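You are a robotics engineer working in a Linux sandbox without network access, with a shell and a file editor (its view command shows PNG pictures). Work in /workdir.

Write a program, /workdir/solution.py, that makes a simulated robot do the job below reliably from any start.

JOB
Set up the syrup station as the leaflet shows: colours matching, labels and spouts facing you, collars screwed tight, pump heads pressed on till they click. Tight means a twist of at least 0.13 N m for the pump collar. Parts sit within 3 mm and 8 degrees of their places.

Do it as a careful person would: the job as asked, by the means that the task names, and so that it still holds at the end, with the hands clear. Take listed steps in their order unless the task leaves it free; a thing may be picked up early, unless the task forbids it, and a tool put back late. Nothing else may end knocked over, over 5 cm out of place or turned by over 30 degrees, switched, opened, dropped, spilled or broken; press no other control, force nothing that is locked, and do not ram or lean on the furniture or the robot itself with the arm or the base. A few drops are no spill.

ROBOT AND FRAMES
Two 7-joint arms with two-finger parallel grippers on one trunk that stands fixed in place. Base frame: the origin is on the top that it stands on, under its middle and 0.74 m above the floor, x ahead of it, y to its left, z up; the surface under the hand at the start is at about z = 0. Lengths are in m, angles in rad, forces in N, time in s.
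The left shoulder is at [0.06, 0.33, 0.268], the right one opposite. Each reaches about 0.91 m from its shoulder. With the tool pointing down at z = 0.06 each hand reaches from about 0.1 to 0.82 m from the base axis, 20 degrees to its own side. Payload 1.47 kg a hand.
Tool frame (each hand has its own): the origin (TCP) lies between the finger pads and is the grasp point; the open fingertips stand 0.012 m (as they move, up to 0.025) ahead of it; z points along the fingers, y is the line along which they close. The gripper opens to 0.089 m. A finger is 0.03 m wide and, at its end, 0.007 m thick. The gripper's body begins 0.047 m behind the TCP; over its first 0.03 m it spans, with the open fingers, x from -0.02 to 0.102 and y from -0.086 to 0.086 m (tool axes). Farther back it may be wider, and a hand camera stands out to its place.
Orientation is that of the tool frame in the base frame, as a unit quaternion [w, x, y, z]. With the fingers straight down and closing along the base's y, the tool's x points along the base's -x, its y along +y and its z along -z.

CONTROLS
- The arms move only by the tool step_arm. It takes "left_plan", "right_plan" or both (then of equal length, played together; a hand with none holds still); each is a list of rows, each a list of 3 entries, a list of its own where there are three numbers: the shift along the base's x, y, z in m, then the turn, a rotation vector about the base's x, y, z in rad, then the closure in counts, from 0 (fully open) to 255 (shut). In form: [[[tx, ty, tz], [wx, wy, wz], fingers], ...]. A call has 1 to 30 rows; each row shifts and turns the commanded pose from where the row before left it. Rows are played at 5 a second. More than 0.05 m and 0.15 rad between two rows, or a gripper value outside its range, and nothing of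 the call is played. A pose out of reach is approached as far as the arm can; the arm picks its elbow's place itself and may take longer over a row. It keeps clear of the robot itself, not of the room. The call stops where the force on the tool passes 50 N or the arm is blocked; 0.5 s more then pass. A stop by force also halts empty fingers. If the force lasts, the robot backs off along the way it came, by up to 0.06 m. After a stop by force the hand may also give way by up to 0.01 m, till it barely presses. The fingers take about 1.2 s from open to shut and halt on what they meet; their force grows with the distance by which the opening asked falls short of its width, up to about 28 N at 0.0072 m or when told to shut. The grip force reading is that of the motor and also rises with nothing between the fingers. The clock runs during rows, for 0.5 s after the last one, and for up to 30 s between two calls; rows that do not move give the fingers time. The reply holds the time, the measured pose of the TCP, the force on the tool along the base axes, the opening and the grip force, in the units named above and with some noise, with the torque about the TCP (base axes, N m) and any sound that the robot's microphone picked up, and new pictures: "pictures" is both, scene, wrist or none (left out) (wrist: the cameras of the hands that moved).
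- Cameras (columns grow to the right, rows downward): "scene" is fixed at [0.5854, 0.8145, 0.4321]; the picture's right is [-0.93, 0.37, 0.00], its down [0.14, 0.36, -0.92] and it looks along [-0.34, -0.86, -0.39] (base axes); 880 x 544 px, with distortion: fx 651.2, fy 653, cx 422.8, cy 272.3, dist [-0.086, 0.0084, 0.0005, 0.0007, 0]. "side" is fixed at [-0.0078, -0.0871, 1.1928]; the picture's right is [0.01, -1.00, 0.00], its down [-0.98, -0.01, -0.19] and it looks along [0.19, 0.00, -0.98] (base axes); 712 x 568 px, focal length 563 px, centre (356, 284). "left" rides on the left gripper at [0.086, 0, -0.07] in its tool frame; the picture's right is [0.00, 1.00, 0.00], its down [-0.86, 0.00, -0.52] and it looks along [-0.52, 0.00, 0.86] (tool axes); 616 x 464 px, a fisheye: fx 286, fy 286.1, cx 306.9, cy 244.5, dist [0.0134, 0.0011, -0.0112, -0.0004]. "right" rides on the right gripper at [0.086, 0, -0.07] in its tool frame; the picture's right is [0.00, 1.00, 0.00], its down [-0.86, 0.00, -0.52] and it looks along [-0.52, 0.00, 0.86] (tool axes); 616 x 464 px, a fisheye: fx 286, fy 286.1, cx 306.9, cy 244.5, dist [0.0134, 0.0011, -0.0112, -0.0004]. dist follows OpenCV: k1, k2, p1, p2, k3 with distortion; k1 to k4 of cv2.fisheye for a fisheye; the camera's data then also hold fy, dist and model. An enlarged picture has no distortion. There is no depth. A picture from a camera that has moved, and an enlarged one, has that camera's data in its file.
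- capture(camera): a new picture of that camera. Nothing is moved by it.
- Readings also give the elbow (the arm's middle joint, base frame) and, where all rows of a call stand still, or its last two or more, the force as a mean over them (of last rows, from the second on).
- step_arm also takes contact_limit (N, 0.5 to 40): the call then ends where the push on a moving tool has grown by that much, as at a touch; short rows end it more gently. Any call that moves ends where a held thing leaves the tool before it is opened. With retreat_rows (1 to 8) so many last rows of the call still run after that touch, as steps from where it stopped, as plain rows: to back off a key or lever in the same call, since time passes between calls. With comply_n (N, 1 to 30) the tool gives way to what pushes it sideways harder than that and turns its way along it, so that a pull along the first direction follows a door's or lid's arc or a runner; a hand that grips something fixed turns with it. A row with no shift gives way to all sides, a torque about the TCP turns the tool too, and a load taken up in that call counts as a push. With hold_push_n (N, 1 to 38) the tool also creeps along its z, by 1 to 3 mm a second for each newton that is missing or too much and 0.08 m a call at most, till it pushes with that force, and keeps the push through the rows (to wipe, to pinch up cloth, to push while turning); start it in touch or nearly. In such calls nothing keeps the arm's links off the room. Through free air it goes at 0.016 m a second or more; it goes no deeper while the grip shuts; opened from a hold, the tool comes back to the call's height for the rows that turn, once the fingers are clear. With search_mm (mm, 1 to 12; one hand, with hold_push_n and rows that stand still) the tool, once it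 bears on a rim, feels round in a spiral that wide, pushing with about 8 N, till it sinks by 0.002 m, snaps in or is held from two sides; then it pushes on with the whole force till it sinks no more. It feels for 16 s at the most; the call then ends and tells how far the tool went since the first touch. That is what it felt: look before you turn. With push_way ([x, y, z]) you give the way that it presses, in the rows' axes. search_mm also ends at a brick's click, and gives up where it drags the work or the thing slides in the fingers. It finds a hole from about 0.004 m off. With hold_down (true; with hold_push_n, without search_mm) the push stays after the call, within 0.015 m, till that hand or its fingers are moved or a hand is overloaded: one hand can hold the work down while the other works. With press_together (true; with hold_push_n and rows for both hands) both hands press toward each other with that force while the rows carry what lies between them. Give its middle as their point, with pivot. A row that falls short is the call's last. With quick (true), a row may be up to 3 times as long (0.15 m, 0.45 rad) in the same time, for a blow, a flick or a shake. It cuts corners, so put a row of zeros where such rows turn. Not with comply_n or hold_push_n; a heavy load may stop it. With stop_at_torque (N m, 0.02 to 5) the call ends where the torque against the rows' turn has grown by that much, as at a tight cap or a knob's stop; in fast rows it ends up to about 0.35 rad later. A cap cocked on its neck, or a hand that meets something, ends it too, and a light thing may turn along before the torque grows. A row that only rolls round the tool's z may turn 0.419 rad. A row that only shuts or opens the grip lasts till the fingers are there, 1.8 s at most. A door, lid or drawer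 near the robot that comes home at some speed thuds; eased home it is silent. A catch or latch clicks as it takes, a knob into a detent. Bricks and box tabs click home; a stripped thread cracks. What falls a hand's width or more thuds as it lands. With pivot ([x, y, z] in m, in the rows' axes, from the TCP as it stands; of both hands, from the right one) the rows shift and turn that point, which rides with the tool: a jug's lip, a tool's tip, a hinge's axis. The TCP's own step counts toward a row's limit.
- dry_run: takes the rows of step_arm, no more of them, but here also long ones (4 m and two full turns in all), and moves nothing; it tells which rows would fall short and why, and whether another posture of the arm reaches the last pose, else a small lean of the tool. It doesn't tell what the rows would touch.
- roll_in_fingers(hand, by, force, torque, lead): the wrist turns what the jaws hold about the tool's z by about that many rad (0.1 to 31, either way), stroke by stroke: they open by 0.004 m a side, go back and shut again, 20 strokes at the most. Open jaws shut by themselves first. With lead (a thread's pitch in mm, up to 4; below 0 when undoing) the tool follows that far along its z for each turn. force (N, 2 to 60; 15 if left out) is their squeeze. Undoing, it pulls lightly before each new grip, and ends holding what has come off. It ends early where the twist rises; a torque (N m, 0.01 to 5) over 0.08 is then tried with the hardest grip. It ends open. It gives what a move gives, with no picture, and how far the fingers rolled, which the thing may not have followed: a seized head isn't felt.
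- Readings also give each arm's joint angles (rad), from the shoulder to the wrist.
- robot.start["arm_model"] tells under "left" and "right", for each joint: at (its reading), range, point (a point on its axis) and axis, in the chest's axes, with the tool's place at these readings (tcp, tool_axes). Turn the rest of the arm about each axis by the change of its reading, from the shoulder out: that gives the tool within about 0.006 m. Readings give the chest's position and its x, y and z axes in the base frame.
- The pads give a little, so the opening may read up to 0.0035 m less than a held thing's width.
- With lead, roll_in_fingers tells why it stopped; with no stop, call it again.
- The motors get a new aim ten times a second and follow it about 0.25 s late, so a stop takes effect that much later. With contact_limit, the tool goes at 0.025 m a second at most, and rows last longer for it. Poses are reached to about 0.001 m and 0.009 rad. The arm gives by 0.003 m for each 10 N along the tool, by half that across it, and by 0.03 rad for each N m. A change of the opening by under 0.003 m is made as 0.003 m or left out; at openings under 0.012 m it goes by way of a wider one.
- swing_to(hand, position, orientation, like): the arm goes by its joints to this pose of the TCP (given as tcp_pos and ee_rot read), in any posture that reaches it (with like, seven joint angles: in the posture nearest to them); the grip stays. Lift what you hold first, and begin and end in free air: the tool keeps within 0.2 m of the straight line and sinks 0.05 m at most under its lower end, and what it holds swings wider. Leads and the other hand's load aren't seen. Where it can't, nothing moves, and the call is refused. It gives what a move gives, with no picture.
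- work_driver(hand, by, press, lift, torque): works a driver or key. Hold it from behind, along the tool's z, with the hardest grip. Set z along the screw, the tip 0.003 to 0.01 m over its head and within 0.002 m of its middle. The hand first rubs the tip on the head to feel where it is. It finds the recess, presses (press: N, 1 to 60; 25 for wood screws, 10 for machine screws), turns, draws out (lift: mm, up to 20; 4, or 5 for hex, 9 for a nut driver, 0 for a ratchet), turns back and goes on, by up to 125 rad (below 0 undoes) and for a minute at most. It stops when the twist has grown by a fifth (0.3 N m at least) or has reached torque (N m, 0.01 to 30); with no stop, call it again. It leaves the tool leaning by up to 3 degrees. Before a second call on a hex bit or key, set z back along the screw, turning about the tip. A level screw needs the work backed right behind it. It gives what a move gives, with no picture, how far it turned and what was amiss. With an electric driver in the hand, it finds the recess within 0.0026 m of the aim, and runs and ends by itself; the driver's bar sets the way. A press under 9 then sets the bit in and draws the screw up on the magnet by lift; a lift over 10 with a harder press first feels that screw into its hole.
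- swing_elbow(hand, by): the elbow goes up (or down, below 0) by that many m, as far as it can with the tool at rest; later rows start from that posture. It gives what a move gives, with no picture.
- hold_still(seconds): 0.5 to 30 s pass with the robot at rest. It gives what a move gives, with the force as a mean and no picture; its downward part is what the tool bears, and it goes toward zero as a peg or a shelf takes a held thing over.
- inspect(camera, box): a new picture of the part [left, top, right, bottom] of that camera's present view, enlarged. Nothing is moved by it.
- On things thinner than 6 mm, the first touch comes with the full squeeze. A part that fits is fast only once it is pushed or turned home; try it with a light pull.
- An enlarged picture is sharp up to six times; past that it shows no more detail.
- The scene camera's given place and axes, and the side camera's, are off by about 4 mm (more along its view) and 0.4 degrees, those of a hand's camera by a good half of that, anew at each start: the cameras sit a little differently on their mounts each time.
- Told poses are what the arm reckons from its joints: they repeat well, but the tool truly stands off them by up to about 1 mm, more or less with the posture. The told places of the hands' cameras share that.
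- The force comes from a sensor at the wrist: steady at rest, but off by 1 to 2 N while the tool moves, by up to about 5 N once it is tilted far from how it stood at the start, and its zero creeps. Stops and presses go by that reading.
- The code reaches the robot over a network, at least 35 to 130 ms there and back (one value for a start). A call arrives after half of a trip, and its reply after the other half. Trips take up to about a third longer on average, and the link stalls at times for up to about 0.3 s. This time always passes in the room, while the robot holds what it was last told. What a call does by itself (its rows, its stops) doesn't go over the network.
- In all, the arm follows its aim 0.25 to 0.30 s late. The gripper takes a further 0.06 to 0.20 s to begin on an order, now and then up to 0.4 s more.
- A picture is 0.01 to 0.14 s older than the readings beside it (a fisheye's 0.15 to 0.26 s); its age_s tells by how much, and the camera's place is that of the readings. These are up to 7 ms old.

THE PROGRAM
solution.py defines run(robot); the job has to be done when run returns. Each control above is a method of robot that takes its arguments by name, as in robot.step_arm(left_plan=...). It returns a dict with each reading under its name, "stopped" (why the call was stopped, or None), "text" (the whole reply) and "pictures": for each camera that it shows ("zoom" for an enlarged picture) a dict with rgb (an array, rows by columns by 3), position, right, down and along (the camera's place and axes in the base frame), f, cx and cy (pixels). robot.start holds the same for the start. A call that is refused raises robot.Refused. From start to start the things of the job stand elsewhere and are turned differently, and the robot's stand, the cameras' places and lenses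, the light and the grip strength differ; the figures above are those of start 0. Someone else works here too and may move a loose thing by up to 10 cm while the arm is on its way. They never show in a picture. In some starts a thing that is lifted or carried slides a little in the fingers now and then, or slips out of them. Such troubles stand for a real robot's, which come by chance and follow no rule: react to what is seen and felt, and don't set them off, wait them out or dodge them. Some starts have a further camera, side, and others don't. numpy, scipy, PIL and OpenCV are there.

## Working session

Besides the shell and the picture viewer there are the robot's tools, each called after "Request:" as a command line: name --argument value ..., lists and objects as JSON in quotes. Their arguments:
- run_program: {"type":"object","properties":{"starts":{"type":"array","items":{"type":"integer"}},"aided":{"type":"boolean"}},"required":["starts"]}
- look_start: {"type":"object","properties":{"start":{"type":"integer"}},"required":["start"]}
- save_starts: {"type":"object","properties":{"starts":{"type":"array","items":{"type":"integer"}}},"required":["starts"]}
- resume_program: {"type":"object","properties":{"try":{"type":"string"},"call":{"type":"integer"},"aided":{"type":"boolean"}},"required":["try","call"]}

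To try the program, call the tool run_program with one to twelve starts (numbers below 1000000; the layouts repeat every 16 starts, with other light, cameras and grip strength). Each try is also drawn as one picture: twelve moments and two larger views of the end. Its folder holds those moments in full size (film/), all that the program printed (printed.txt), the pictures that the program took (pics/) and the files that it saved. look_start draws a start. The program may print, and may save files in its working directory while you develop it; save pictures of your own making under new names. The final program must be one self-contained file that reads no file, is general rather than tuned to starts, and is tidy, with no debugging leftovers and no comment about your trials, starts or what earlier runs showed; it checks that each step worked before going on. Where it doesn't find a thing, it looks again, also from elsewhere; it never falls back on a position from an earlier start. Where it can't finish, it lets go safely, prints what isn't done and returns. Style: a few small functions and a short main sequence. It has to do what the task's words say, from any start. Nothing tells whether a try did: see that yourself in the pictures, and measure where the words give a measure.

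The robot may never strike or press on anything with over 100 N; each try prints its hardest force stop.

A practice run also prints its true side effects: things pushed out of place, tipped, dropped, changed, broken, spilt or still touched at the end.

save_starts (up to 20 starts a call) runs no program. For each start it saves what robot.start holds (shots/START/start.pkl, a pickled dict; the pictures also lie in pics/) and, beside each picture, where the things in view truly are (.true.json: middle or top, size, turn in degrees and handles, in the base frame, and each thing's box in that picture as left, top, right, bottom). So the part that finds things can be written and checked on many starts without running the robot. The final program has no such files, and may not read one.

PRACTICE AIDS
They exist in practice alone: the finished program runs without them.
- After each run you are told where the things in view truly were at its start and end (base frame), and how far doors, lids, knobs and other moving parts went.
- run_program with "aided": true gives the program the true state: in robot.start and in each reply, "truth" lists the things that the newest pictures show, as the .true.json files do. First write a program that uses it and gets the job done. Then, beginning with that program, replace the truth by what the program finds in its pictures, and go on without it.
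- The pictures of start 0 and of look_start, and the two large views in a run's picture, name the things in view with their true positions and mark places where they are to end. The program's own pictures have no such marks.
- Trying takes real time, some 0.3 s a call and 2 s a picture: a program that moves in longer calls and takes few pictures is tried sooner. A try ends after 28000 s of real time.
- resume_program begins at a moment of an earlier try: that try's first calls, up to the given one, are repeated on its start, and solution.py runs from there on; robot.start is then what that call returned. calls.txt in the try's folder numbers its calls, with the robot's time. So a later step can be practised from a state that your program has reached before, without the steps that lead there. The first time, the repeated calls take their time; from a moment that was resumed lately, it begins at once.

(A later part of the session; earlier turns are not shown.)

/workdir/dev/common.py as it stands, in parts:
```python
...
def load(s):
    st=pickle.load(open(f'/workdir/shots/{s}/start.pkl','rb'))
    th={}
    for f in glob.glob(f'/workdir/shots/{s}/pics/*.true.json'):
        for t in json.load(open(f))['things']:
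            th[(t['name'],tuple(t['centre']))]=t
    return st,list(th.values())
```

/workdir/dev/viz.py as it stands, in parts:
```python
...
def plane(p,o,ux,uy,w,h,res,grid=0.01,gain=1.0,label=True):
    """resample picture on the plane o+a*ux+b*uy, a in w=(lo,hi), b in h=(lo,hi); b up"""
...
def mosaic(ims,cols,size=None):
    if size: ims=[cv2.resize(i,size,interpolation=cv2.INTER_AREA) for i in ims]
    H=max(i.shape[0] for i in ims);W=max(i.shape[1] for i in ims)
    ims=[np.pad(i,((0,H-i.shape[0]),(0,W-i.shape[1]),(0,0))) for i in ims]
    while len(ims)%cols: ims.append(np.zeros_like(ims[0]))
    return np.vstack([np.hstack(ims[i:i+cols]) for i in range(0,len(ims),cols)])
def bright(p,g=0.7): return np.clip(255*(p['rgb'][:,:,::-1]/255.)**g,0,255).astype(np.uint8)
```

```bash
cd /workdir && cat dev/lib0.py dev/lib1.py dev/viz.py dev/common.py dev/fitrack.py
```

```text
import numpy as np, cv2, pickle
from scipy.spatial.transform import Rotation as Rot
def project(p,X):
    X=np.asarray(X,float)
    c=(X-p['position'])@np.array([p['right'],p['down'],p['along']]).T
    x,y=c[...,0]/c[...,2],c[...,1]/c[...,2]
    m=p.get('model')
    if m=='fisheye':
        r=np.hypot(c[...,0],c[...,1]);t=np.arctan2(r,c[...,2]);k=p['dist']
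        d=t*(1+k[0]*t**2+k[1]*t**4+k[2]*t**6+k[3]*t**8)/np.maximum(r,1e-9)
        x,y=c[...,0]*d,c[...,1]*d
    elif m=='radial':
        k=p['dist'];r2=x*x+y*y;g=1+k[0]*r2+k[1]*r2**2+k[4]*r2**3
        x,y=x*g+2*k[2]*x*y+k[3]*(r2+2*x*x),y*g+k[2]*(r2+2*y*y)+2*k[3]*x*y
    return np.stack([p['cx']+p['f']*x,p['cy']+p.get('fy',p['f'])*y],-1)
def keep(name,p):
    pickle.dump(p,open(name+'.pkl','wb'))
def zoom_at(robot,cam,p,X,w):
    u=project(p,X);h=p['f']*w/2/np.linalg.norm(X-p['position'])
    H,W=p['rgb'].shape[:2]
    b=[max(0,u[0]-h),max(0,u[1]-h*H/W),min(W,u[0]+h),min(H,u[1]+h*H/W)]
    r=robot.inspect(camera=cam,box=[int(x) for x in b])
    return r['pictures']['zoom']
def quat(q): return Rot.from_quat(np.roll(q,-1))
def down(yaw,pitch=0.):
    """tool down; tool -x (the way the camera looks) along yaw; pitch>0 tilts the fingers forward"""
    return Rot.from_euler('z',yaw)*Rot.from_euler('y',np.pi-pitch)
class Arm:
    def __init__(s,robot,side,model=None):
        s.robot,s.side,s.grip=robot,side,0
        s.m={k:np.array(v) for k,v in (model or robot.start['arm_model'])[side].items()}
        s.chest=np.array(robot.start['chest position'])
        s.take(robot.start);s.aim=(s.pos,s.rot)
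        if s.width<0.088: s.grip=int(np.clip(round(255*(1-(s.width-0.008)/0.0888)),0,255))
    def fk(s,q):
        q=np.atleast_2d(q);m=s.m;R=np.tile(np.eye(3),(len(q),1,1));t=np.tile(s.chest,(len(q),1));P=[];A=[]
        for i in range(7):
            P.append(R@m['point'][i]+t);A.append(R@m['axis'][i])
            R=R@Rot.from_rotvec(np.outer(q[:,i]-m['at'][i],m['axis'][i])).as_matrix();t=P[-1]-R@m['point'][i]
        return R@m['tcp']+t,Rot.from_matrix(R@m['tool_axes'].T),np.stack(P,1),np.stack(A,1)
    def ik(s,pos,rot,swivel=0.):
        pos=np.atleast_2d(pos);d=pos-s.m['point'][0]
        q=np.tile([0,0,0,1.9,0,1.2,0.],(len(pos),1));q[:,2]=swivel
        q[:,0]=np.arctan2(d[:,1],d[:,0])*s.m['axis'][0,2]-swivel
        q[:,6]=((s.fk(q)[1].inv()*rot).as_rotvec()[:,2])*s.m['axis'][6]@s.m['tool_axes'][2] if False else ((s.fk(q)[1].inv()*rot).as_rotvec()[:,2])*(s.m['axis'][6]@s.m['tool_axes'][2])
        for _ in range(30):
            p,r,P,A=s.fk(q);e=np.c_[pos-p,0.3*(rot*r.inv()).as_rotvec()]
            J=np.concatenate([np.cross(A,p[:,None]-P),0.3*A],2);J[:,2]=0
            dq=(J@np.linalg.solve(J.transpose(0,2,1)@J+1e-4*np.eye(6),e[...,None]))[...,0]
            q+=dq/np.maximum(1,abs(dq).max(1,keepdims=True)/0.4)
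        q[:,6]=(q[:,6]+np.pi)%(2*np.pi)-np.pi
        return q,np.linalg.norm(e,axis=1)
    def take(s,r):
        s.r=r;s.pos=np.array(r[s.side+'_tcp_pos']);s.rot=quat(r[s.side+'_ee_rot']);s.q=np.array(r[s.side+'_joint angles'])
        s.width=r[s.side+'_gripper_width'];s.force=np.array(r[s.side+'_contact_force']);return r
    def rows(s,pos,rot,step=0.045,turn=0.14,frm=None):
        p0,r0=frm or s.aim
        d=np.array(pos)-p0;w=(rot*r0.inv()).as_rotvec()
        n=max(1,int(np.ceil(max(np.linalg.norm(d)/step,np.linalg.norm(w)/turn))))
        return [[(d/n).tolist(),(w/n).tolist(),s.grip]]*n
    def play(s,rows,**k):
        for i in range(0,len(rows),30):
            r=s.take(s.robot.step_arm(**{s.side+'_plan':rows[i:i+30]},**k))
            if r['stopped'] or 'out of reach' in r['text'] or 'hold_push_n' in k or 'comply_n' in k: s.aim=(s.pos,s.rot);break
            for d,w,_ in rows[i:i+30]: s.aim=(s.aim[0]+d,Rot.from_rotvec(w)*s.aim[1])
        return r
    def say(s,what,pos,rot):
        print(what,s.side[0],np.round(s.pos,4),'err %.1f mm %.3f'%(np.linalg.norm(s.pos-pos)*1e3,(s.rot*rot.inv()).magnitude()),np.round(s.q,2).tolist() if what=='fly' else '','F',s.force,'w',s.width,short(s.r))
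    def go(s,pos=None,rot=None,step=0.045,**k):
        pos=s.aim[0] if pos is None else np.array(pos);rot=s.aim[1] if rot is None else rot
        r=s.play(s.rows(pos,rot,step),**k);s.say('go',pos,rot);return r
    def fly(s,pos,rot,swivel=0.):
        q,e=s.ik(pos,rot,swivel);q=q[0]
        if e[0]>1e-3: print('no ik',e)
        n=int(np.abs(q-s.q).max()/0.1)+2
        P,R,_,_=s.fk(np.linspace(s.q,q,n+1)[1:]);rows=[];frm=s.aim
        for p,r in zip(P,R): rows+=s.rows(p,r,frm=frm);frm=(p,r)
        r=s.play(rows);s.say('fly',pos,rot);return r
    def jaws(s,width,**k):
        s.grip=int(np.clip(round(255*(1-width/0.0888)),0,255))
        r=s.play([[[0,0,0],[0,0,0],s.grip]],**k);print('jaws',s.grip,s.width,r[s.side+'_grip_force'],short(r));return r
    def shot(s): return s.robot.capture(camera=s.side)['pictures'][s.side]
def short(r): return ' | '.join(l.replace('the force on the tool changed by as much as was asked; the commanded pose now lies on the row\'s line, as far along as the tool got','TOUCH') for l in r['text'].split('\n') if l and not l.startswith(('left_','right_','chest','time','left joints','right joints','stops so far')))

def dirv(a): return np.array([np.cos(a),np.sin(a),0])
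Z=np.array([0,0,1.])
def tell(r,*names):
    for t in r.get('truth',[]):
        if any(n in t['name'] for n in names): print('   T',t['name'],t['centre'],t['yaw'],t['tilt'],t['foot_top_z'],{k:v for k,v in t.items() if k not in ('name','centre','size','yaw','tilt','box','foot_top_z')})
def zoom_tool(a,name,off=(0,0,0.02),w=0.09):
    p=a.shot();keep(name+'_f',p);keep(name,zoom_at(a.robot,a.side,p,a.pos+a.rot.apply(off),w))
from lib0 import *
import glob
def L(f): return pickle.load(open(f,'rb'))
def plane(p,o,ux,uy,w,h,res,grid=0.01,gain=1.0,label=True):
    """resample picture on the plane o+a*ux+b*uy, a in w=(lo,hi), b in h=(lo,hi); b up"""
    a=np.arange(w[0],w[1],res);b=np.arange(h[1],h[0],-res)
    A,B=np.meshgrid(a,b)
    X=np.array(o)+A[...,None]*np.array(ux)+B[...,None]*np.array(uy)
    u=project(p,X).astype(np.float32)
    im=cv2.remap(p['rgb'][:,:,::-1],u[...,0],u[...,1],cv2.INTER_CUBIC)
    im=np.clip(255*(im/255.*gain)**0.7,0,255).astype(np.uint8)
    if grid:
        for k in range(int(np.ceil(w[0]/grid)),int(w[1]/grid)+1):
            x=int(round((k*grid-w[0])/res));ov=im.copy();cv2.line(ov,(x,0),(x,im.shape[0]),(255,255,0),1);im=cv2.addWeighted(im,.75,ov,.25,0)
            cv2.putText(im,str(int(round(k*grid*1000))),(x+1,12),0,.36,(0,255,255),1)
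        for k in range(int(np.ceil(h[0]/grid)),int(h[1]/grid)+1):
            y=int(round((h[1]-k*grid)/res));ov=im.copy();cv2.line(ov,(0,y),(im.shape[1],y),(255,255,0),1);im=cv2.addWeighted(im,.75,ov,.25,0)
            cv2.putText(im,str(int(round(k*grid*1000))),(0,y-1),0,.36,(0,255,255),1)
    return im
def facing(p,X):
    d=np.array(X)-p['position'];d[2]=0;d/=np.linalg.norm(d)
    return np.array([d[1],-d[0],0])
def mosaic(ims,cols,size=None):
    if size: ims=[cv2.resize(i,size,interpolation=cv2.INTER_AREA) for i in ims]
    H=max(i.shape[0] for i in ims);W=max(i.shape[1] for i in ims)
    ims=[np.pad(i,((0,H-i.shape[0]),(0,W-i.shape[1]),(0,0))) for i in ims]
    while len(ims)%cols: ims.append(np.zeros_like(ims[0]))
    return np.vstack([np.hstack(ims[i:i+cols]) for i in range(0,len(ims),cols)])
def bright(p,g=0.7): return np.clip(255*(p['rgb'][:,:,::-1]/255.)**g,0,255).astype(np.uint8)
import pickle, json, glob, numpy as np, cv2
def load(s):
    st=pickle.load(open(f'/workdir/shots/{s}/start.pkl','rb'))
    th={}
    for f in glob.glob(f'/workdir/shots/{s}/pics/*.true.json'):
        for t in json.load(open(f))['things']:
            th[(t['name'],tuple(t['centre']))]=t
    return st,list(th.values())
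from viz import *
from scipy.optimize import least_squares
from scipy.ndimage import map_coordinates, gaussian_filter
pics=[L(f'../runs/005_start0/rackz{i}.pkl') for i in (0,1,2,4)]
def corr(p,m):
    R=np.array([p['right'],p['down'],p['along']]);q=dict(p)
    q['position']=p['position']+m[:3]@R;R2=Rot.from_rotvec(m[3:]).as_matrix().T@R
    q['right'],q['down'],q['along']=R2;return q
def seg(a,b,n=24): t=np.linspace(.08,.92,n)[:,None];return np.array(a)*(1-t)+np.array(b)*t,np.tile(np.subtract(b,a),(n,1))
def rect(x0,x1,y0,y1,z): return [seg([x0,y0,z],[x0,y1,z]),seg([x1,y0,z],[x1,y1,z]),seg([x0,y0,z],[x1,y0,z]),seg([x0,y1,z],[x1,y1,z])]
names='step shelf pc pw pitch r0 r1 rl'.split();d0=np.array([-0.004,0.016,0.039,0.03,0.09,-0.07,-0.012,0.122])
def model(d):
    step,shelf,pc,pw,pitch,r0,r1,rl=d
    s=rect(step,0.078,-.14,.14,.042)
    for k in(-1,0,1): s+=rect(pc-pw,pc+pw,k*pitch-pw,k*pitch+pw,.042)
    s+=rect(r0,r1,-rl,rl,shelf)
    a=rect(-0.078,step,-.14,.14,shelf);s+=[a[0],a[2],a[3]]
    return np.vstack([x[0] for x in s])+[.312,-.05,0],np.vstack([x[1] for x in s])
x=np.r_[np.zeros(6),d0]
fs=[gaussian_filter(np.log(p['rgb'].astype(float)+10),(1,1,0)) for p in pics]
for reach in (12,8,5,3,2,2):
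    obs=[]
    for p,f in zip(pics,fs):
        P,T=model(x[6:]);q=corr(p,x[:6]);u=project(q,P);t=project(q,P+1e-4*T)-u;n=np.c_[-t[:,1],t[:,0]];n/=np.linalg.norm(n,axis=1)[:,None]
        s=np.arange(-reach-.5,reach+.6,.25);c=u[:,None]+s[None,:,None]*n[:,None]
        v=np.stack([map_coordinates(f[...,k],[c[...,1]-.5,c[...,0]-.5],order=1,mode='nearest') for k in range(3)],-1)
        g=np.linalg.norm(v[:,4:]-v[:,:-4],axis=2);k=g.argmax(1);obs.append((u+s[2:-2][k][:,None]*n,n,g.max(1)>0.04))
    def res(x):
        P,_=model(x[6:]);return np.concatenate([(((project(corr(p,x[:6]),P)-h)*n).sum(1))[ok] for p,(h,n,ok) in zip(pics,obs)])
    r=least_squares(res,x,loss='cauchy',f_scale=max(.5,reach/4),x_scale=1e-3);x=r.x
    print(np.round(x[:6]*1e3,2),dict(zip(names,np.round(x[6:]*1e3,1).tolist())),np.median(abs(r.fun)))
ims=[]
for p in pics:
    im=bright(p).copy()
    for u in project(corr(p,x[:6]),model(x[6:])[0]): im[int(u[1])%616,int(u[0])%616]=(255,255,0)
    ims.append(im[130:500] )
cv2.imwrite('t.png',mosaic(ims,2))
```

View /workdir/start0/pics/000_scene.png

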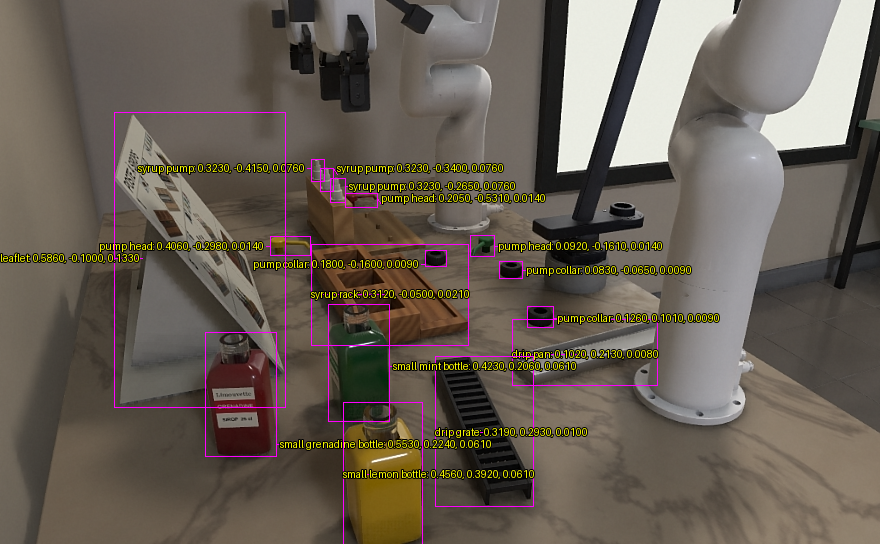

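View /workdir/start0/pics/000_side.png

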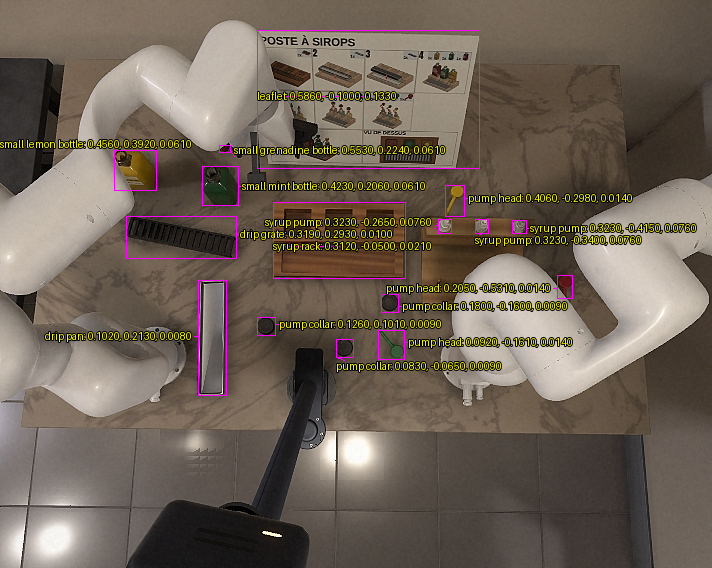

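```bash
cd /workdir && ls runs/012_start13 runs/012_start13/film runs/011_start14 && cat runs/012_start13/calls.txt && cat runs/012_start13/printed.txt | head -20; cd dev; python -c "
from common import *
for s in range(16):
    st,th=load(s)
    print(s,list(st['pictures']),np.round(st['left_tcp_pos'],2),np.round(st['right_tcp_pos'],2),len(th), np.round(st['pictures']['scene']['position'],2))
"
```

```text
runs/011_start14:
calls.txt
done.pkl
film
film.png
head4.pkl
head4_f.pkl
pics
printed.txt
solution.py

runs/012_start13:
calls.txt
film
film.png
pics
printed.txt
solution.py
start.pkl

runs/012_start13/film:
00_0s.png
01_0s.png
02_0s.png
03_6s.png
04_6s.png
05_6s.png
06_6s.png
07_6s.png
08_6s.png
09_6s.png
10_6s.png
11_6s.png
1 1.1 s hold_still
2 2.3 s hold_still
3 4.5 s swing_to
4 5.6 s hold_still
refused it found no way there; nothing moved
from [-0.585 -0.532  0.269  2.157  0.133  1.503  2.782] to [-1.784 -0.141  0.5    1.968  0.07   1.298  2.335] [0.71935536] t 2.3 5.1 err [-4.e-04  2.e-04  1.e-04] [-1.71  -0.136  0.433  1.967  0.056  1.299  2.34 ]
0 ['scene', 'right', 'left', 'side'] [0.39 0.06 0.32] [ 0.29 -0.66  0.29] 16 [0.59 0.81 0.43]
1 ['scene', 'right', 'left', 'side'] [0.35 0.41 0.34] [0.46 0.02 0.29] 16 [0.85 1.32 0.52]
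2 ['scene', 'right', 'left', 'side'] [ 0.46 -0.01  0.34] [ 0.07 -0.73  0.35] 16 [0.43 0.76 0.36]
3 ['scene', 'right', 'left', 'side'] [0.4  0.24 0.3 ] [ 0.36 -0.14  0.31] 16 [0.64 1.17 0.66]
4 ['scene', 'right', 'left', 'side'] [0.39 0.06 0.35] [ 0.48 -0.38  0.3 ] 16 [ 0.48 -0.83  0.56]
5 ['scene', 'right', 'left', 'side'] [0.43 0.45 0.25] [0.46 0.05 0.26] 16 [0.86 1.12 0.39]
6 ['scene', 'right', 'left', 'side'] [0.07 0.73 0.32] [0.46 0.02 0.29] 16 [-0.1   0.03  0.79]
7 ['scene', 'right', 'left', 'side'] [0.46 0.03 0.31] [ 0.49 -0.36  0.27] 16 [0.31 0.92 0.38]
8 ['scene', 'right', 'left', 'side'] [0.19 0.71 0.28] [0.46 0.02 0.28] 16 [0.53 1.04 0.53]
9 ['scene', 'right', 'left', 'side'] [0.39 0.4  0.28] [0.53 0.01 0.28] 16 [ 0.49 -0.52  0.55]
10 ['scene', 'right', 'left', 'side'] [0.35 0.52 0.33] [0.46 0.   0.31] 16 [ 0.64 -0.63  0.42]
11 ['scene', 'right', 'left', 'side'] [ 0.39 -0.06  0.31] [ 0.07 -0.73  0.34] 16 [0.24 0.71 0.39]
12 ['scene', 'right', 'left', 'side'] [0.07 0.73 0.31] [0.46 0.05 0.27] 16 [0.51 1.47 0.61]
13 ['scene', 'right', 'left', 'side'] [0.38 0.4  0.35] [0.39 0.05 0.31] 16 [0.63 1.02 0.53]
14 ['scene', 'right', 'left', 'side'] [0.35 0.45 0.32] [0.46 0.01 0.27] 16 [ 0.66 -0.5   0.5 ]
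15 ['scene', 'right', 'left', 'side'] [0.42 0.4  0.28] [ 0.52 -0.02  0.32] 16 [0.36 1.39 0.53]
```

```bash
cd /workdir/dev && cat > plan.py <<'EOF'
from common import *
from viz import mosaic
S=270
def px(x,y): return (int(255-y*S),int(270-x*S))
def draw(th,s):
    im=np.full((320,480,3),235,np.uint8)
    for c,r in (((.06,.33),.063),((.06,-.33),.063),((0,0),.048)): cv2.circle(im,px(*c),int(r*S),(120,120,120),-1)
    for t in th:
        n=t['name'];c=t['centre'];sz=t['size'];a=np.radians(t['yaw'])
        col={'drip pan':(200,160,160),'drip grate':(30,30,30),'syrup rack':(40,90,160),'pump stand':(60,140,190),'leaflet':(255,255,255),'syrup pump':(255,0,255),'pump collar':(0,0,0),'pump head':(255,0,0)}.get(n,(0,0,200) if 'gren' in n else (0,160,0) if 'mint' in n else (0,200,230))
        R=np.array([[np.cos(a),-np.sin(a)],[np.sin(a),np.cos(a)]])
        P=np.array([[1,1],[1,-1],[-1,-1],[-1,1]])*np.array(sz[:2])/2@R.T+c[:2]
        cv2.polylines(im,[np.array([px(*p) for p in P])],True,col if n!='leaflet' else (150,150,0),2)
    cv2.putText(im,str(s),(5,25),0,.9,(0,0,0),2);cv2.rectangle(im,(0,0),(479,319),(0,0,0))
    return im
if __name__=='__main__':
    cv2.imwrite('t.png',mosaic([draw(load(s)[1],s) for s in range(16)],4))
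    for t in load(0)[1]: print(t)
EOF
python plan.py
```

```text
{'name': 'drip pan', 'centre': [0.102, 0.213, 0.008], 'size': [0.24, 0.052, 0.016], 'yaw': -178.0, 'tilt': 0, 'foot_top_z': [0.0, 0.016], 'box': [375, -73, 495, 58]}
{'name': 'drip grate', 'centre': [0.319, 0.293, 0.01], 'size': [0.232, 0.044, 0.02], 'yaw': -101.0, 'tilt': 0, 'foot_top_z': [0.0, 0.02], 'box': [390, 72, 538, 158]}
{'name': 'small grenadine bottle', 'centre': [0.553, 0.224, 0.061], 'size': [0.056, 0.056, 0.122], 'yaw': 163.0, 'tilt': 0, 'foot_top_z': [0.0, 0.122], 'box': [385, 236, 445, 308]}
{'name': 'syrup pump', 'centre': [0.323, -0.265, 0.076], 'size': [0.027, 0.027, 0.127], 'yaw': -90.0, 'tilt': 0, 'foot_top_z': [0.012, 0.139], 'box': [36, 129, 68, 159]}
{'name': 'small mint bottle', 'centre': [0.423, 0.206, 0.061], 'size': [0.056, 0.056, 0.122], 'yaw': 90.0, 'tilt': 0, 'foot_top_z': [0.0, 0.122], 'box': [387, 157, 454, 222]}
{'name': 'syrup pump', 'centre': [0.323, -0.34, 0.076], 'size': [0.027, 0.027, 0.127], 'yaw': -90.0, 'tilt': 0, 'foot_top_z': [0.012, 0.139], 'box': [10, 139, 38, 167]}
{'name': 'small lemon bottle', 'centre': [0.456, 0.392, 0.061], 'size': [0.056, 0.056, 0.122], 'yaw': -92.0, 'tilt': 0, 'foot_top_z': [0.0, 0.122], 'box': [485, 186, 551, 248]}
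{'name': 'syrup pump', 'centre': [0.323, -0.415, 0.076], 'size': [0.027, 0.027, 0.127], 'yaw': -90.0, 'tilt': 0, 'foot_top_z': [0.012, 0.139], 'box': [-9, 149, 15, 175]}
{'name': 'pump collar', 'centre': [0.18, -0.16, 0.009], 'size': [0.036, 0.036, 0.017], 'yaw': -141.0, 'tilt': 0, 'foot_top_z': [0.0, 0.017], 'box': [126, 3, 166, 40]}
{'name': 'pump head', 'centre': [0.205, -0.531, 0.014], 'size': [0.028, 0.073, 0.027], 'yaw': -93.0, 'tilt': 0, 'foot_top_z': [0.0, 0.027], 'box': [1, 98, 17, 123]}
{'name': 'pump collar', 'centre': [0.126, 0.101, 0.009], 'size': [0.036, 0.036, 0.017], 'yaw': 134.0, 'tilt': 0, 'foot_top_z': [0.0, 0.017], 'box': [325, -48, 359, -21]}
{'name': 'pump head', 'centre': [0.092, -0.161, 0.014], 'size': [0.028, 0.073, 0.027], 'yaw': 129.0, 'tilt': 0, 'foot_top_z': [0.0, 0.027], 'box': [105, -60, 184, 3]}
{'name': 'pump collar', 'centre': [0.083, -0.065, 0.009], 'size': [0.036, 0.036, 0.017], 'yaw': -30.0, 'tilt': 0, 'foot_top_z': [0.0, 0.017], 'box': [190, -66, 233, -35]}
{'name': 'pump head', 'centre': [0.406, -0.298, 0.014], 'size': [0.028, 0.073, 0.027], 'yaw': -115.0, 'tilt': 0, 'foot_top_z': [0.0, 0.027], 'box': [81, 158, 102, 202]}
{'name': 'syrup rack', 'centre': [0.312, -0.05, 0.021], 'size': [0.28, 0.156, 0.042], 'yaw': -90.0, 'tilt': 0, 'foot_top_z': [0.0, 0.042], 'box': [105, 36, 337, 173]}
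{'name': 'leaflet', 'centre': [0.586, -0.1, 0.133], 'size': [0.42, 0.193, 0.265], 'yaw': -91.0, 'tilt': 0, 'foot_top_z': [0.0, 0.265], 'box': [42, 216, 357, 437]}
```

View /workdir/dev/t.png

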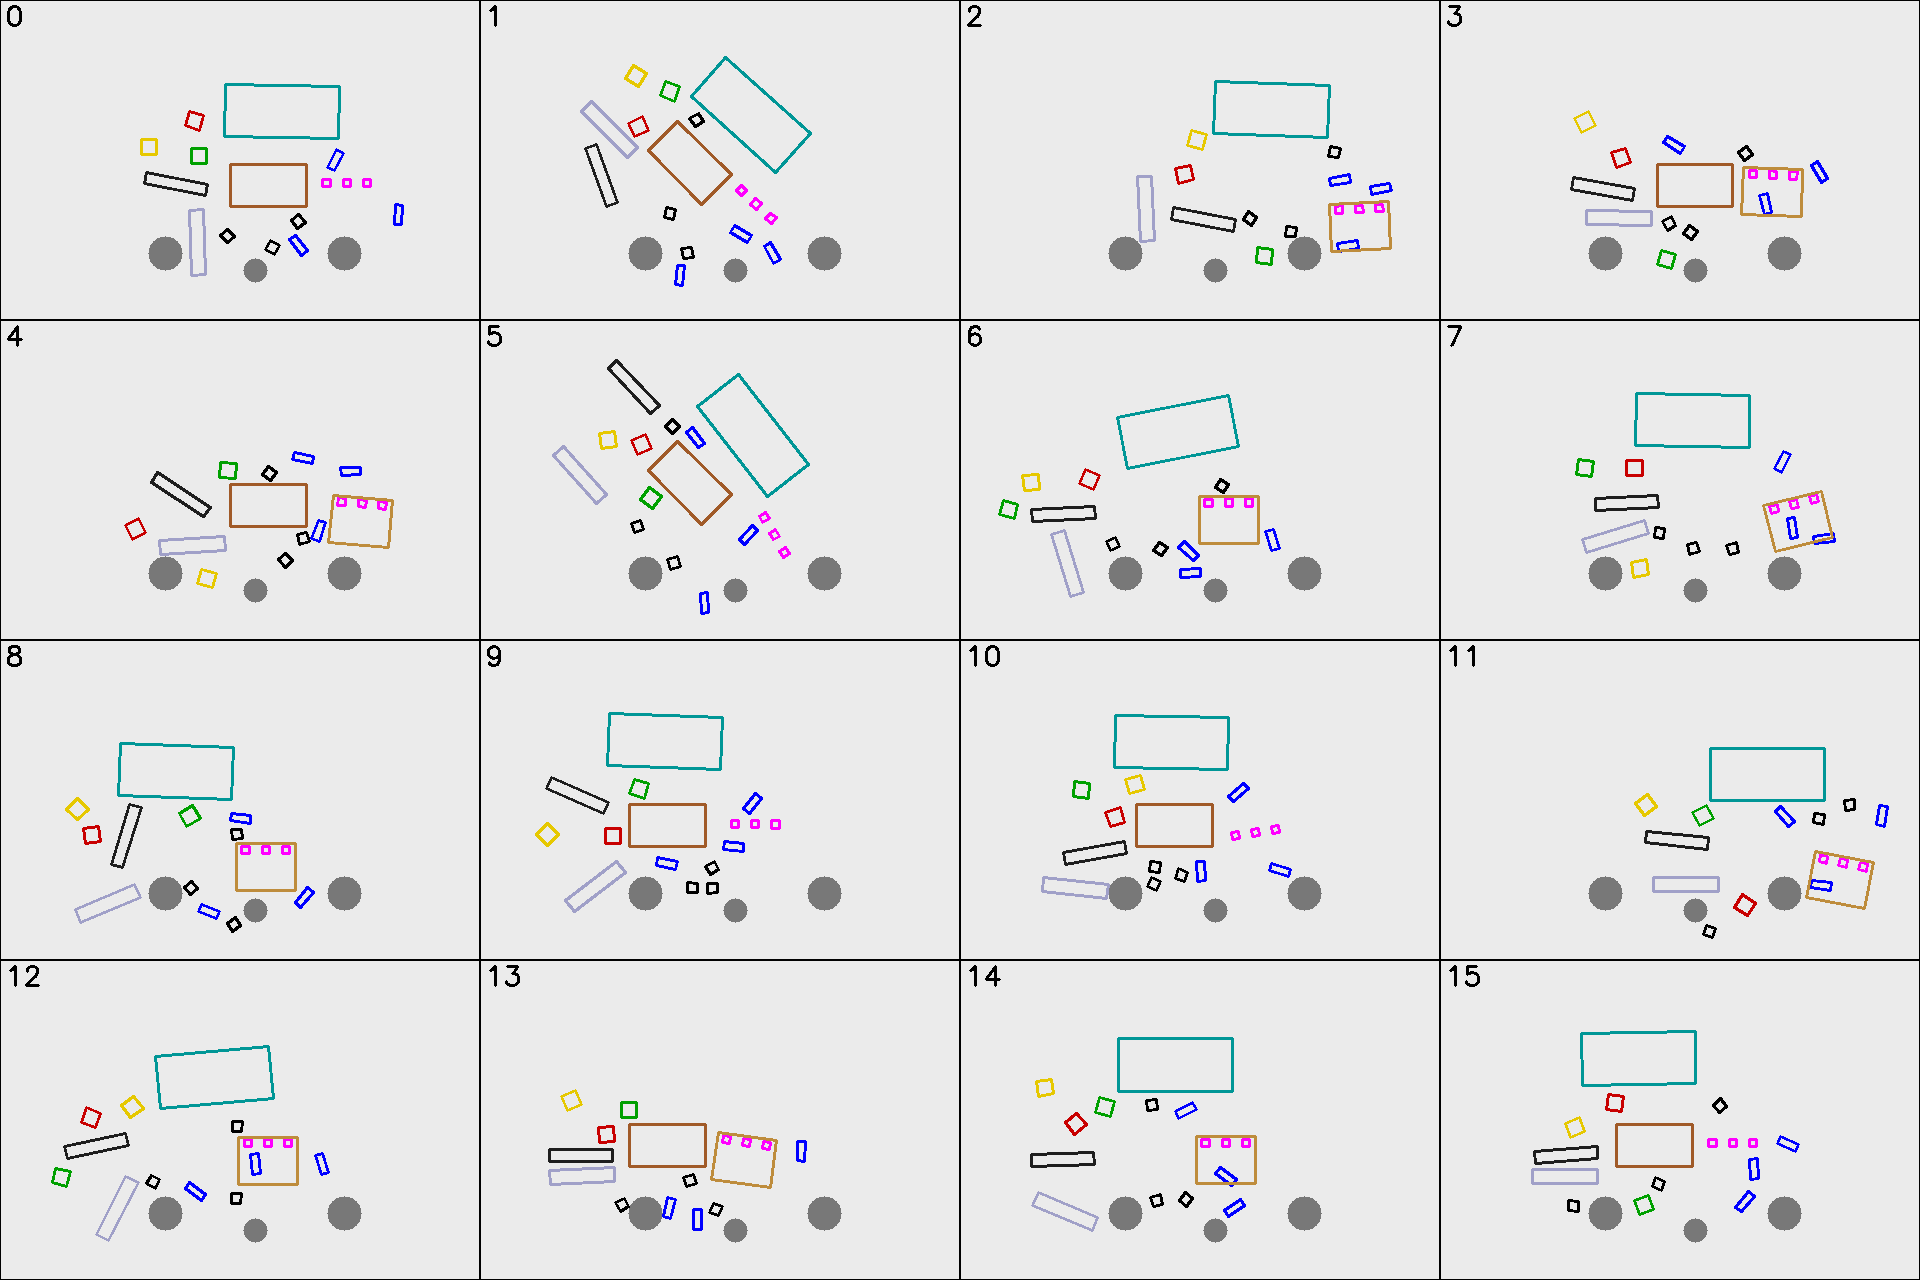

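```bash
cd /workdir/dev && python -c "
from common import *
st,th=load(0)
m=st['arm_model']['left']
for k in m: print(k,np.round(m[k],3).tolist())
print({k:v for k,v in st['pictures']['left'].items() if k!='rgb'})
for s in range(16):
    st,th=load(s)
    print(s,[(t['name'],t['tilt'],t['foot_top_z']) for t in th if t['tilt']>0], [(t['centre'],t['yaw'],t['size']) for t in th if t['name'] in('leaflet',)])
"; python - <<'EOF'
import sys;sys.path.insert(0,'/workdir/dev')
from viz import *
from common import *
ims=[bright(load(s)[0]['pictures'][c]) for s,c in ((0,'left'),(3,'right'),(8,'right'),(13,'right'),(5,'left'),(14,'left'))]
cv2.imwrite('/workdir/dev/t.png',mosaic(ims,3))
EOF
```

```text
at [0.567, -0.187, 0.111, 1.962, 0.021, 1.367, -2.468]
range [[-3.054, 3.054], [-2.025, 2.059], [-3.054, 3.054], [-0.052, 3.159], [-3.054, 3.054], [-1.658, 3.107], [-3.054, 3.054]]
point [[0.06, 0.33, 0.0], [0.06, 0.33, 0.0], [0.014, 0.359, 0.288], [0.054, 0.327, 0.298], [0.328, 0.107, 0.304], [0.328, 0.107, 0.304], [0.387, 0.06, 0.206]]
axis [[0.0, 0.0, -1.0], [0.537, 0.844, 0.0], [0.157, -0.1, -0.983], [0.625, 0.78, 0.021], [-0.766, 0.609, 0.204], [0.622, 0.783, -0.0], [0.002, -0.002, 1.0]]Traceback (most recent call last):
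  File "<string>", line 5, in <module>
    for k in m: print(k,np.round(m[k],3).tolist())
                        ~~~~~~~~^^^^^^^^
    return _wrapfunc(a, 'round', decimals=decimals, out=out)
    return _wrapit(obj, method, *args, **kwds)
    result = getattr(arr, method)(*args, **kwds)
numpy._core._exceptions._UFuncOutputCastingError: Cannot cast ufunc 'multiply' output from dtype('float64') to dtype('bool') with casting rule 'same_kind'
```

View /workdir/dev/t.png

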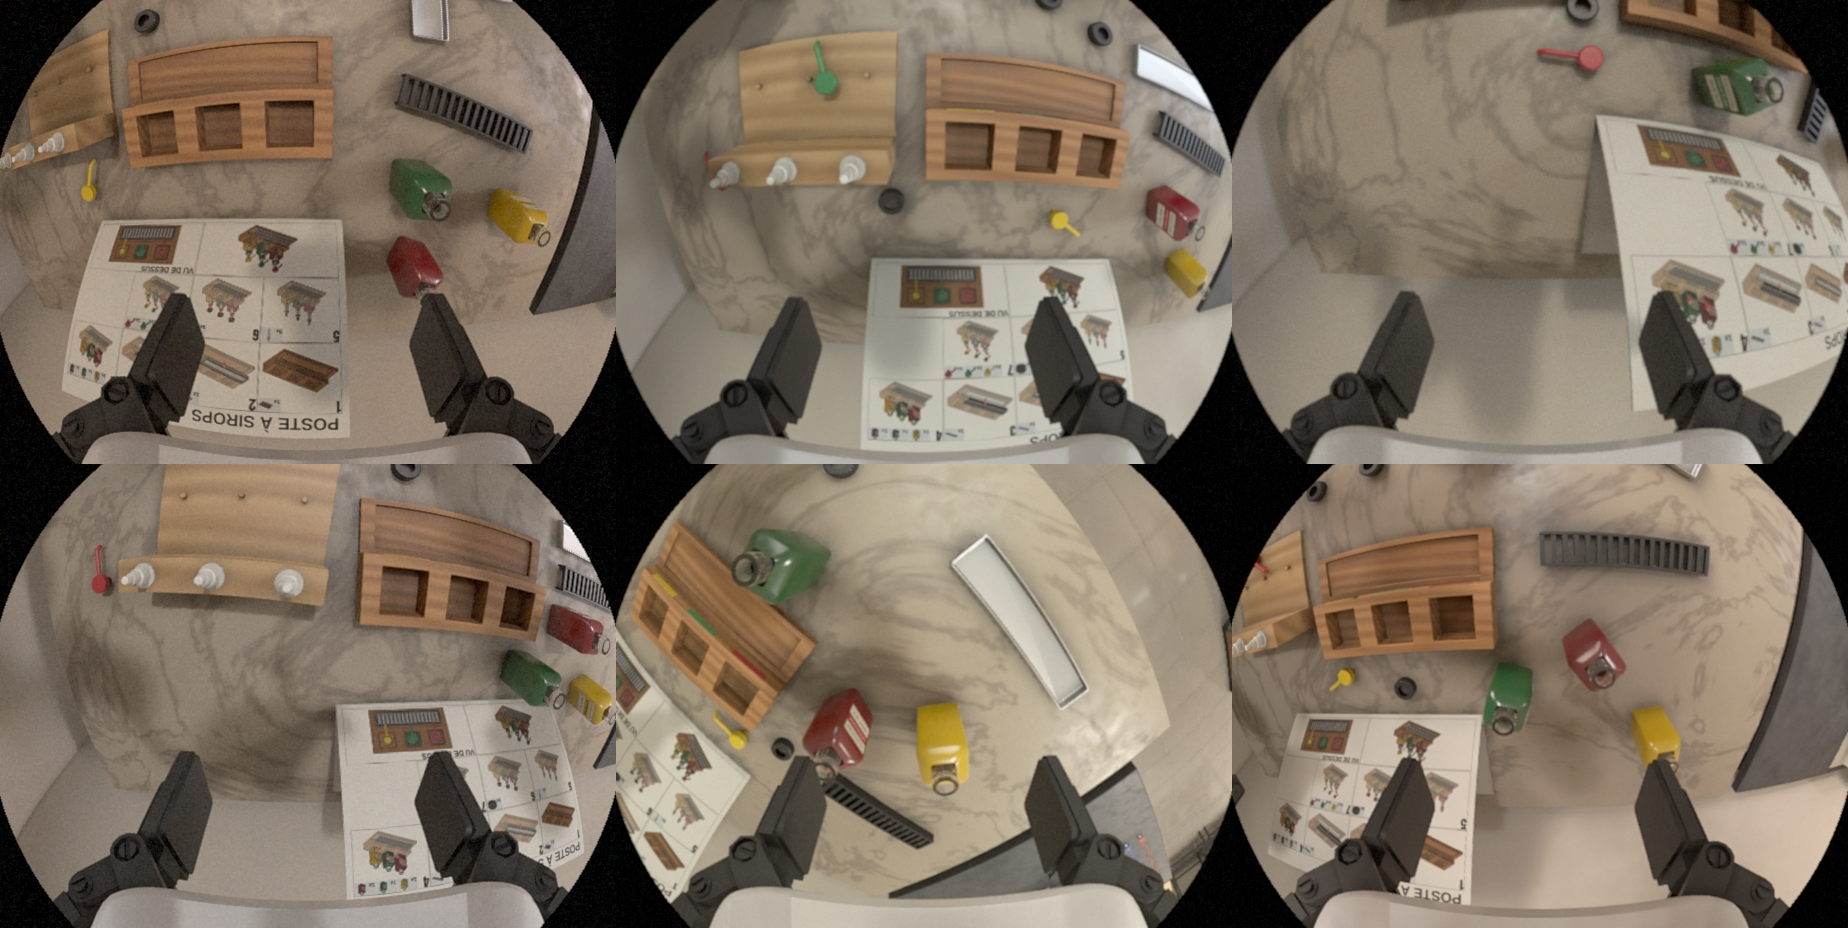

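```bash
cd /workdir/dev && python -c "
from common import *
st,th=load(0)
print({k:v for k,v in st['pictures']['left'].items() if k!='rgb'})
for s in range(16):
    st,th=load(s)
    print(s,[(t['name'],t['tilt'],t['foot_top_z']) for t in th if t['tilt']>0], [(t['centre'],t['yaw']) for t in th if t['name'] in('leaflet',)],round(st['pictures']['left']['f']),round(st['pictures']['right']['f']))
"; python - <<'EOF'
import sys;sys.path.insert(0,'/workdir/dev')
from viz import *
from common import *
st,th=load(3);p=st['pictures']['right']
t=[t for t in th if t['name']=='pump stand'][0];a=np.radians(t['yaw']+90);ux=np.array([np.cos(a),np.sin(a),0]);uy=np.array([-ux[1],ux[0],0])
o=np.array(t['centre'])*[1,1,0]
ims=[plane(p,o+[0,0,z],-uy,ux,(-.13,.13),(-.11,.11),.0005,.02) for z in (.01,.1)]
st,th=load(0);p=st['pictures']['scene']
t=[t for t in th if t['name']=='leaflet'][0];a=np.radians(t['yaw']+90);ux=np.array([np.cos(a),np.sin(a),0]);uy=np.array([-ux[1],ux[0],0]);o=np.array(t['centre'])*[1,1,0]
ims.append(plane(p,o+.21*uy,ux,[0,0,1],(-.13,.13),(-.02,.29),.0007,.02))
cv2.imwrite('/workdir/dev/t.png',mosaic(ims,3))
EOF
```

```text
{'position': array([0.3016, 0.0597, 0.3951]), 'right': array([-0.0023,  1.    ,  0.0025]), 'down': array([8.572e-01, 7.000e-04, 5.149e-01]), 'along': array([ 0.5149,  0.0033, -0.8572]), 'f': 286.0, 'cx': 306.9, 'cy': 244.5, 'fy': 286.1, 'dist': array([ 0.0134,  0.0011, -0.0112, -0.0004]), 'model': 'fisheye', 'age_s': 0.191}
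0 [] [([0.586, -0.1, 0.133], -91.0)] 286 286
1 [] [([0.574, -0.058, 0.133], -132.0)] 286 286
2 [] [([0.593, -0.209, 0.133], -92.0)] 286 286
3 [] [] 286 286
4 [('pump head', 180, [0.0, 0.027])] [] 286 286
5 [] [([0.572, -0.066, 0.133], -142.0)] 286 286
6 [] [([0.585, 0.138, 0.133], -79.0)] 286 286
7 [] [([0.627, 0.008, 0.133], -91.0)] 286 286
8 [] [([0.512, 0.293, 0.133], -92.0)] 286 286
9 [] [([0.625, 0.259, 0.133], -92.0)] 286 286
10 [] [([0.62, 0.161, 0.133], -91.0)] 286 286
11 [] [([0.502, -0.269, 0.133], -90.0)] 286 286
12 [] [([0.564, 0.15, 0.133], -85.0)] 286 286
13 [] [] 286 286
14 [] [([0.611, 0.146, 0.133], -90.0)] 286 286
15 [] [([0.634, 0.208, 0.133], -89.0)] 286 286
```

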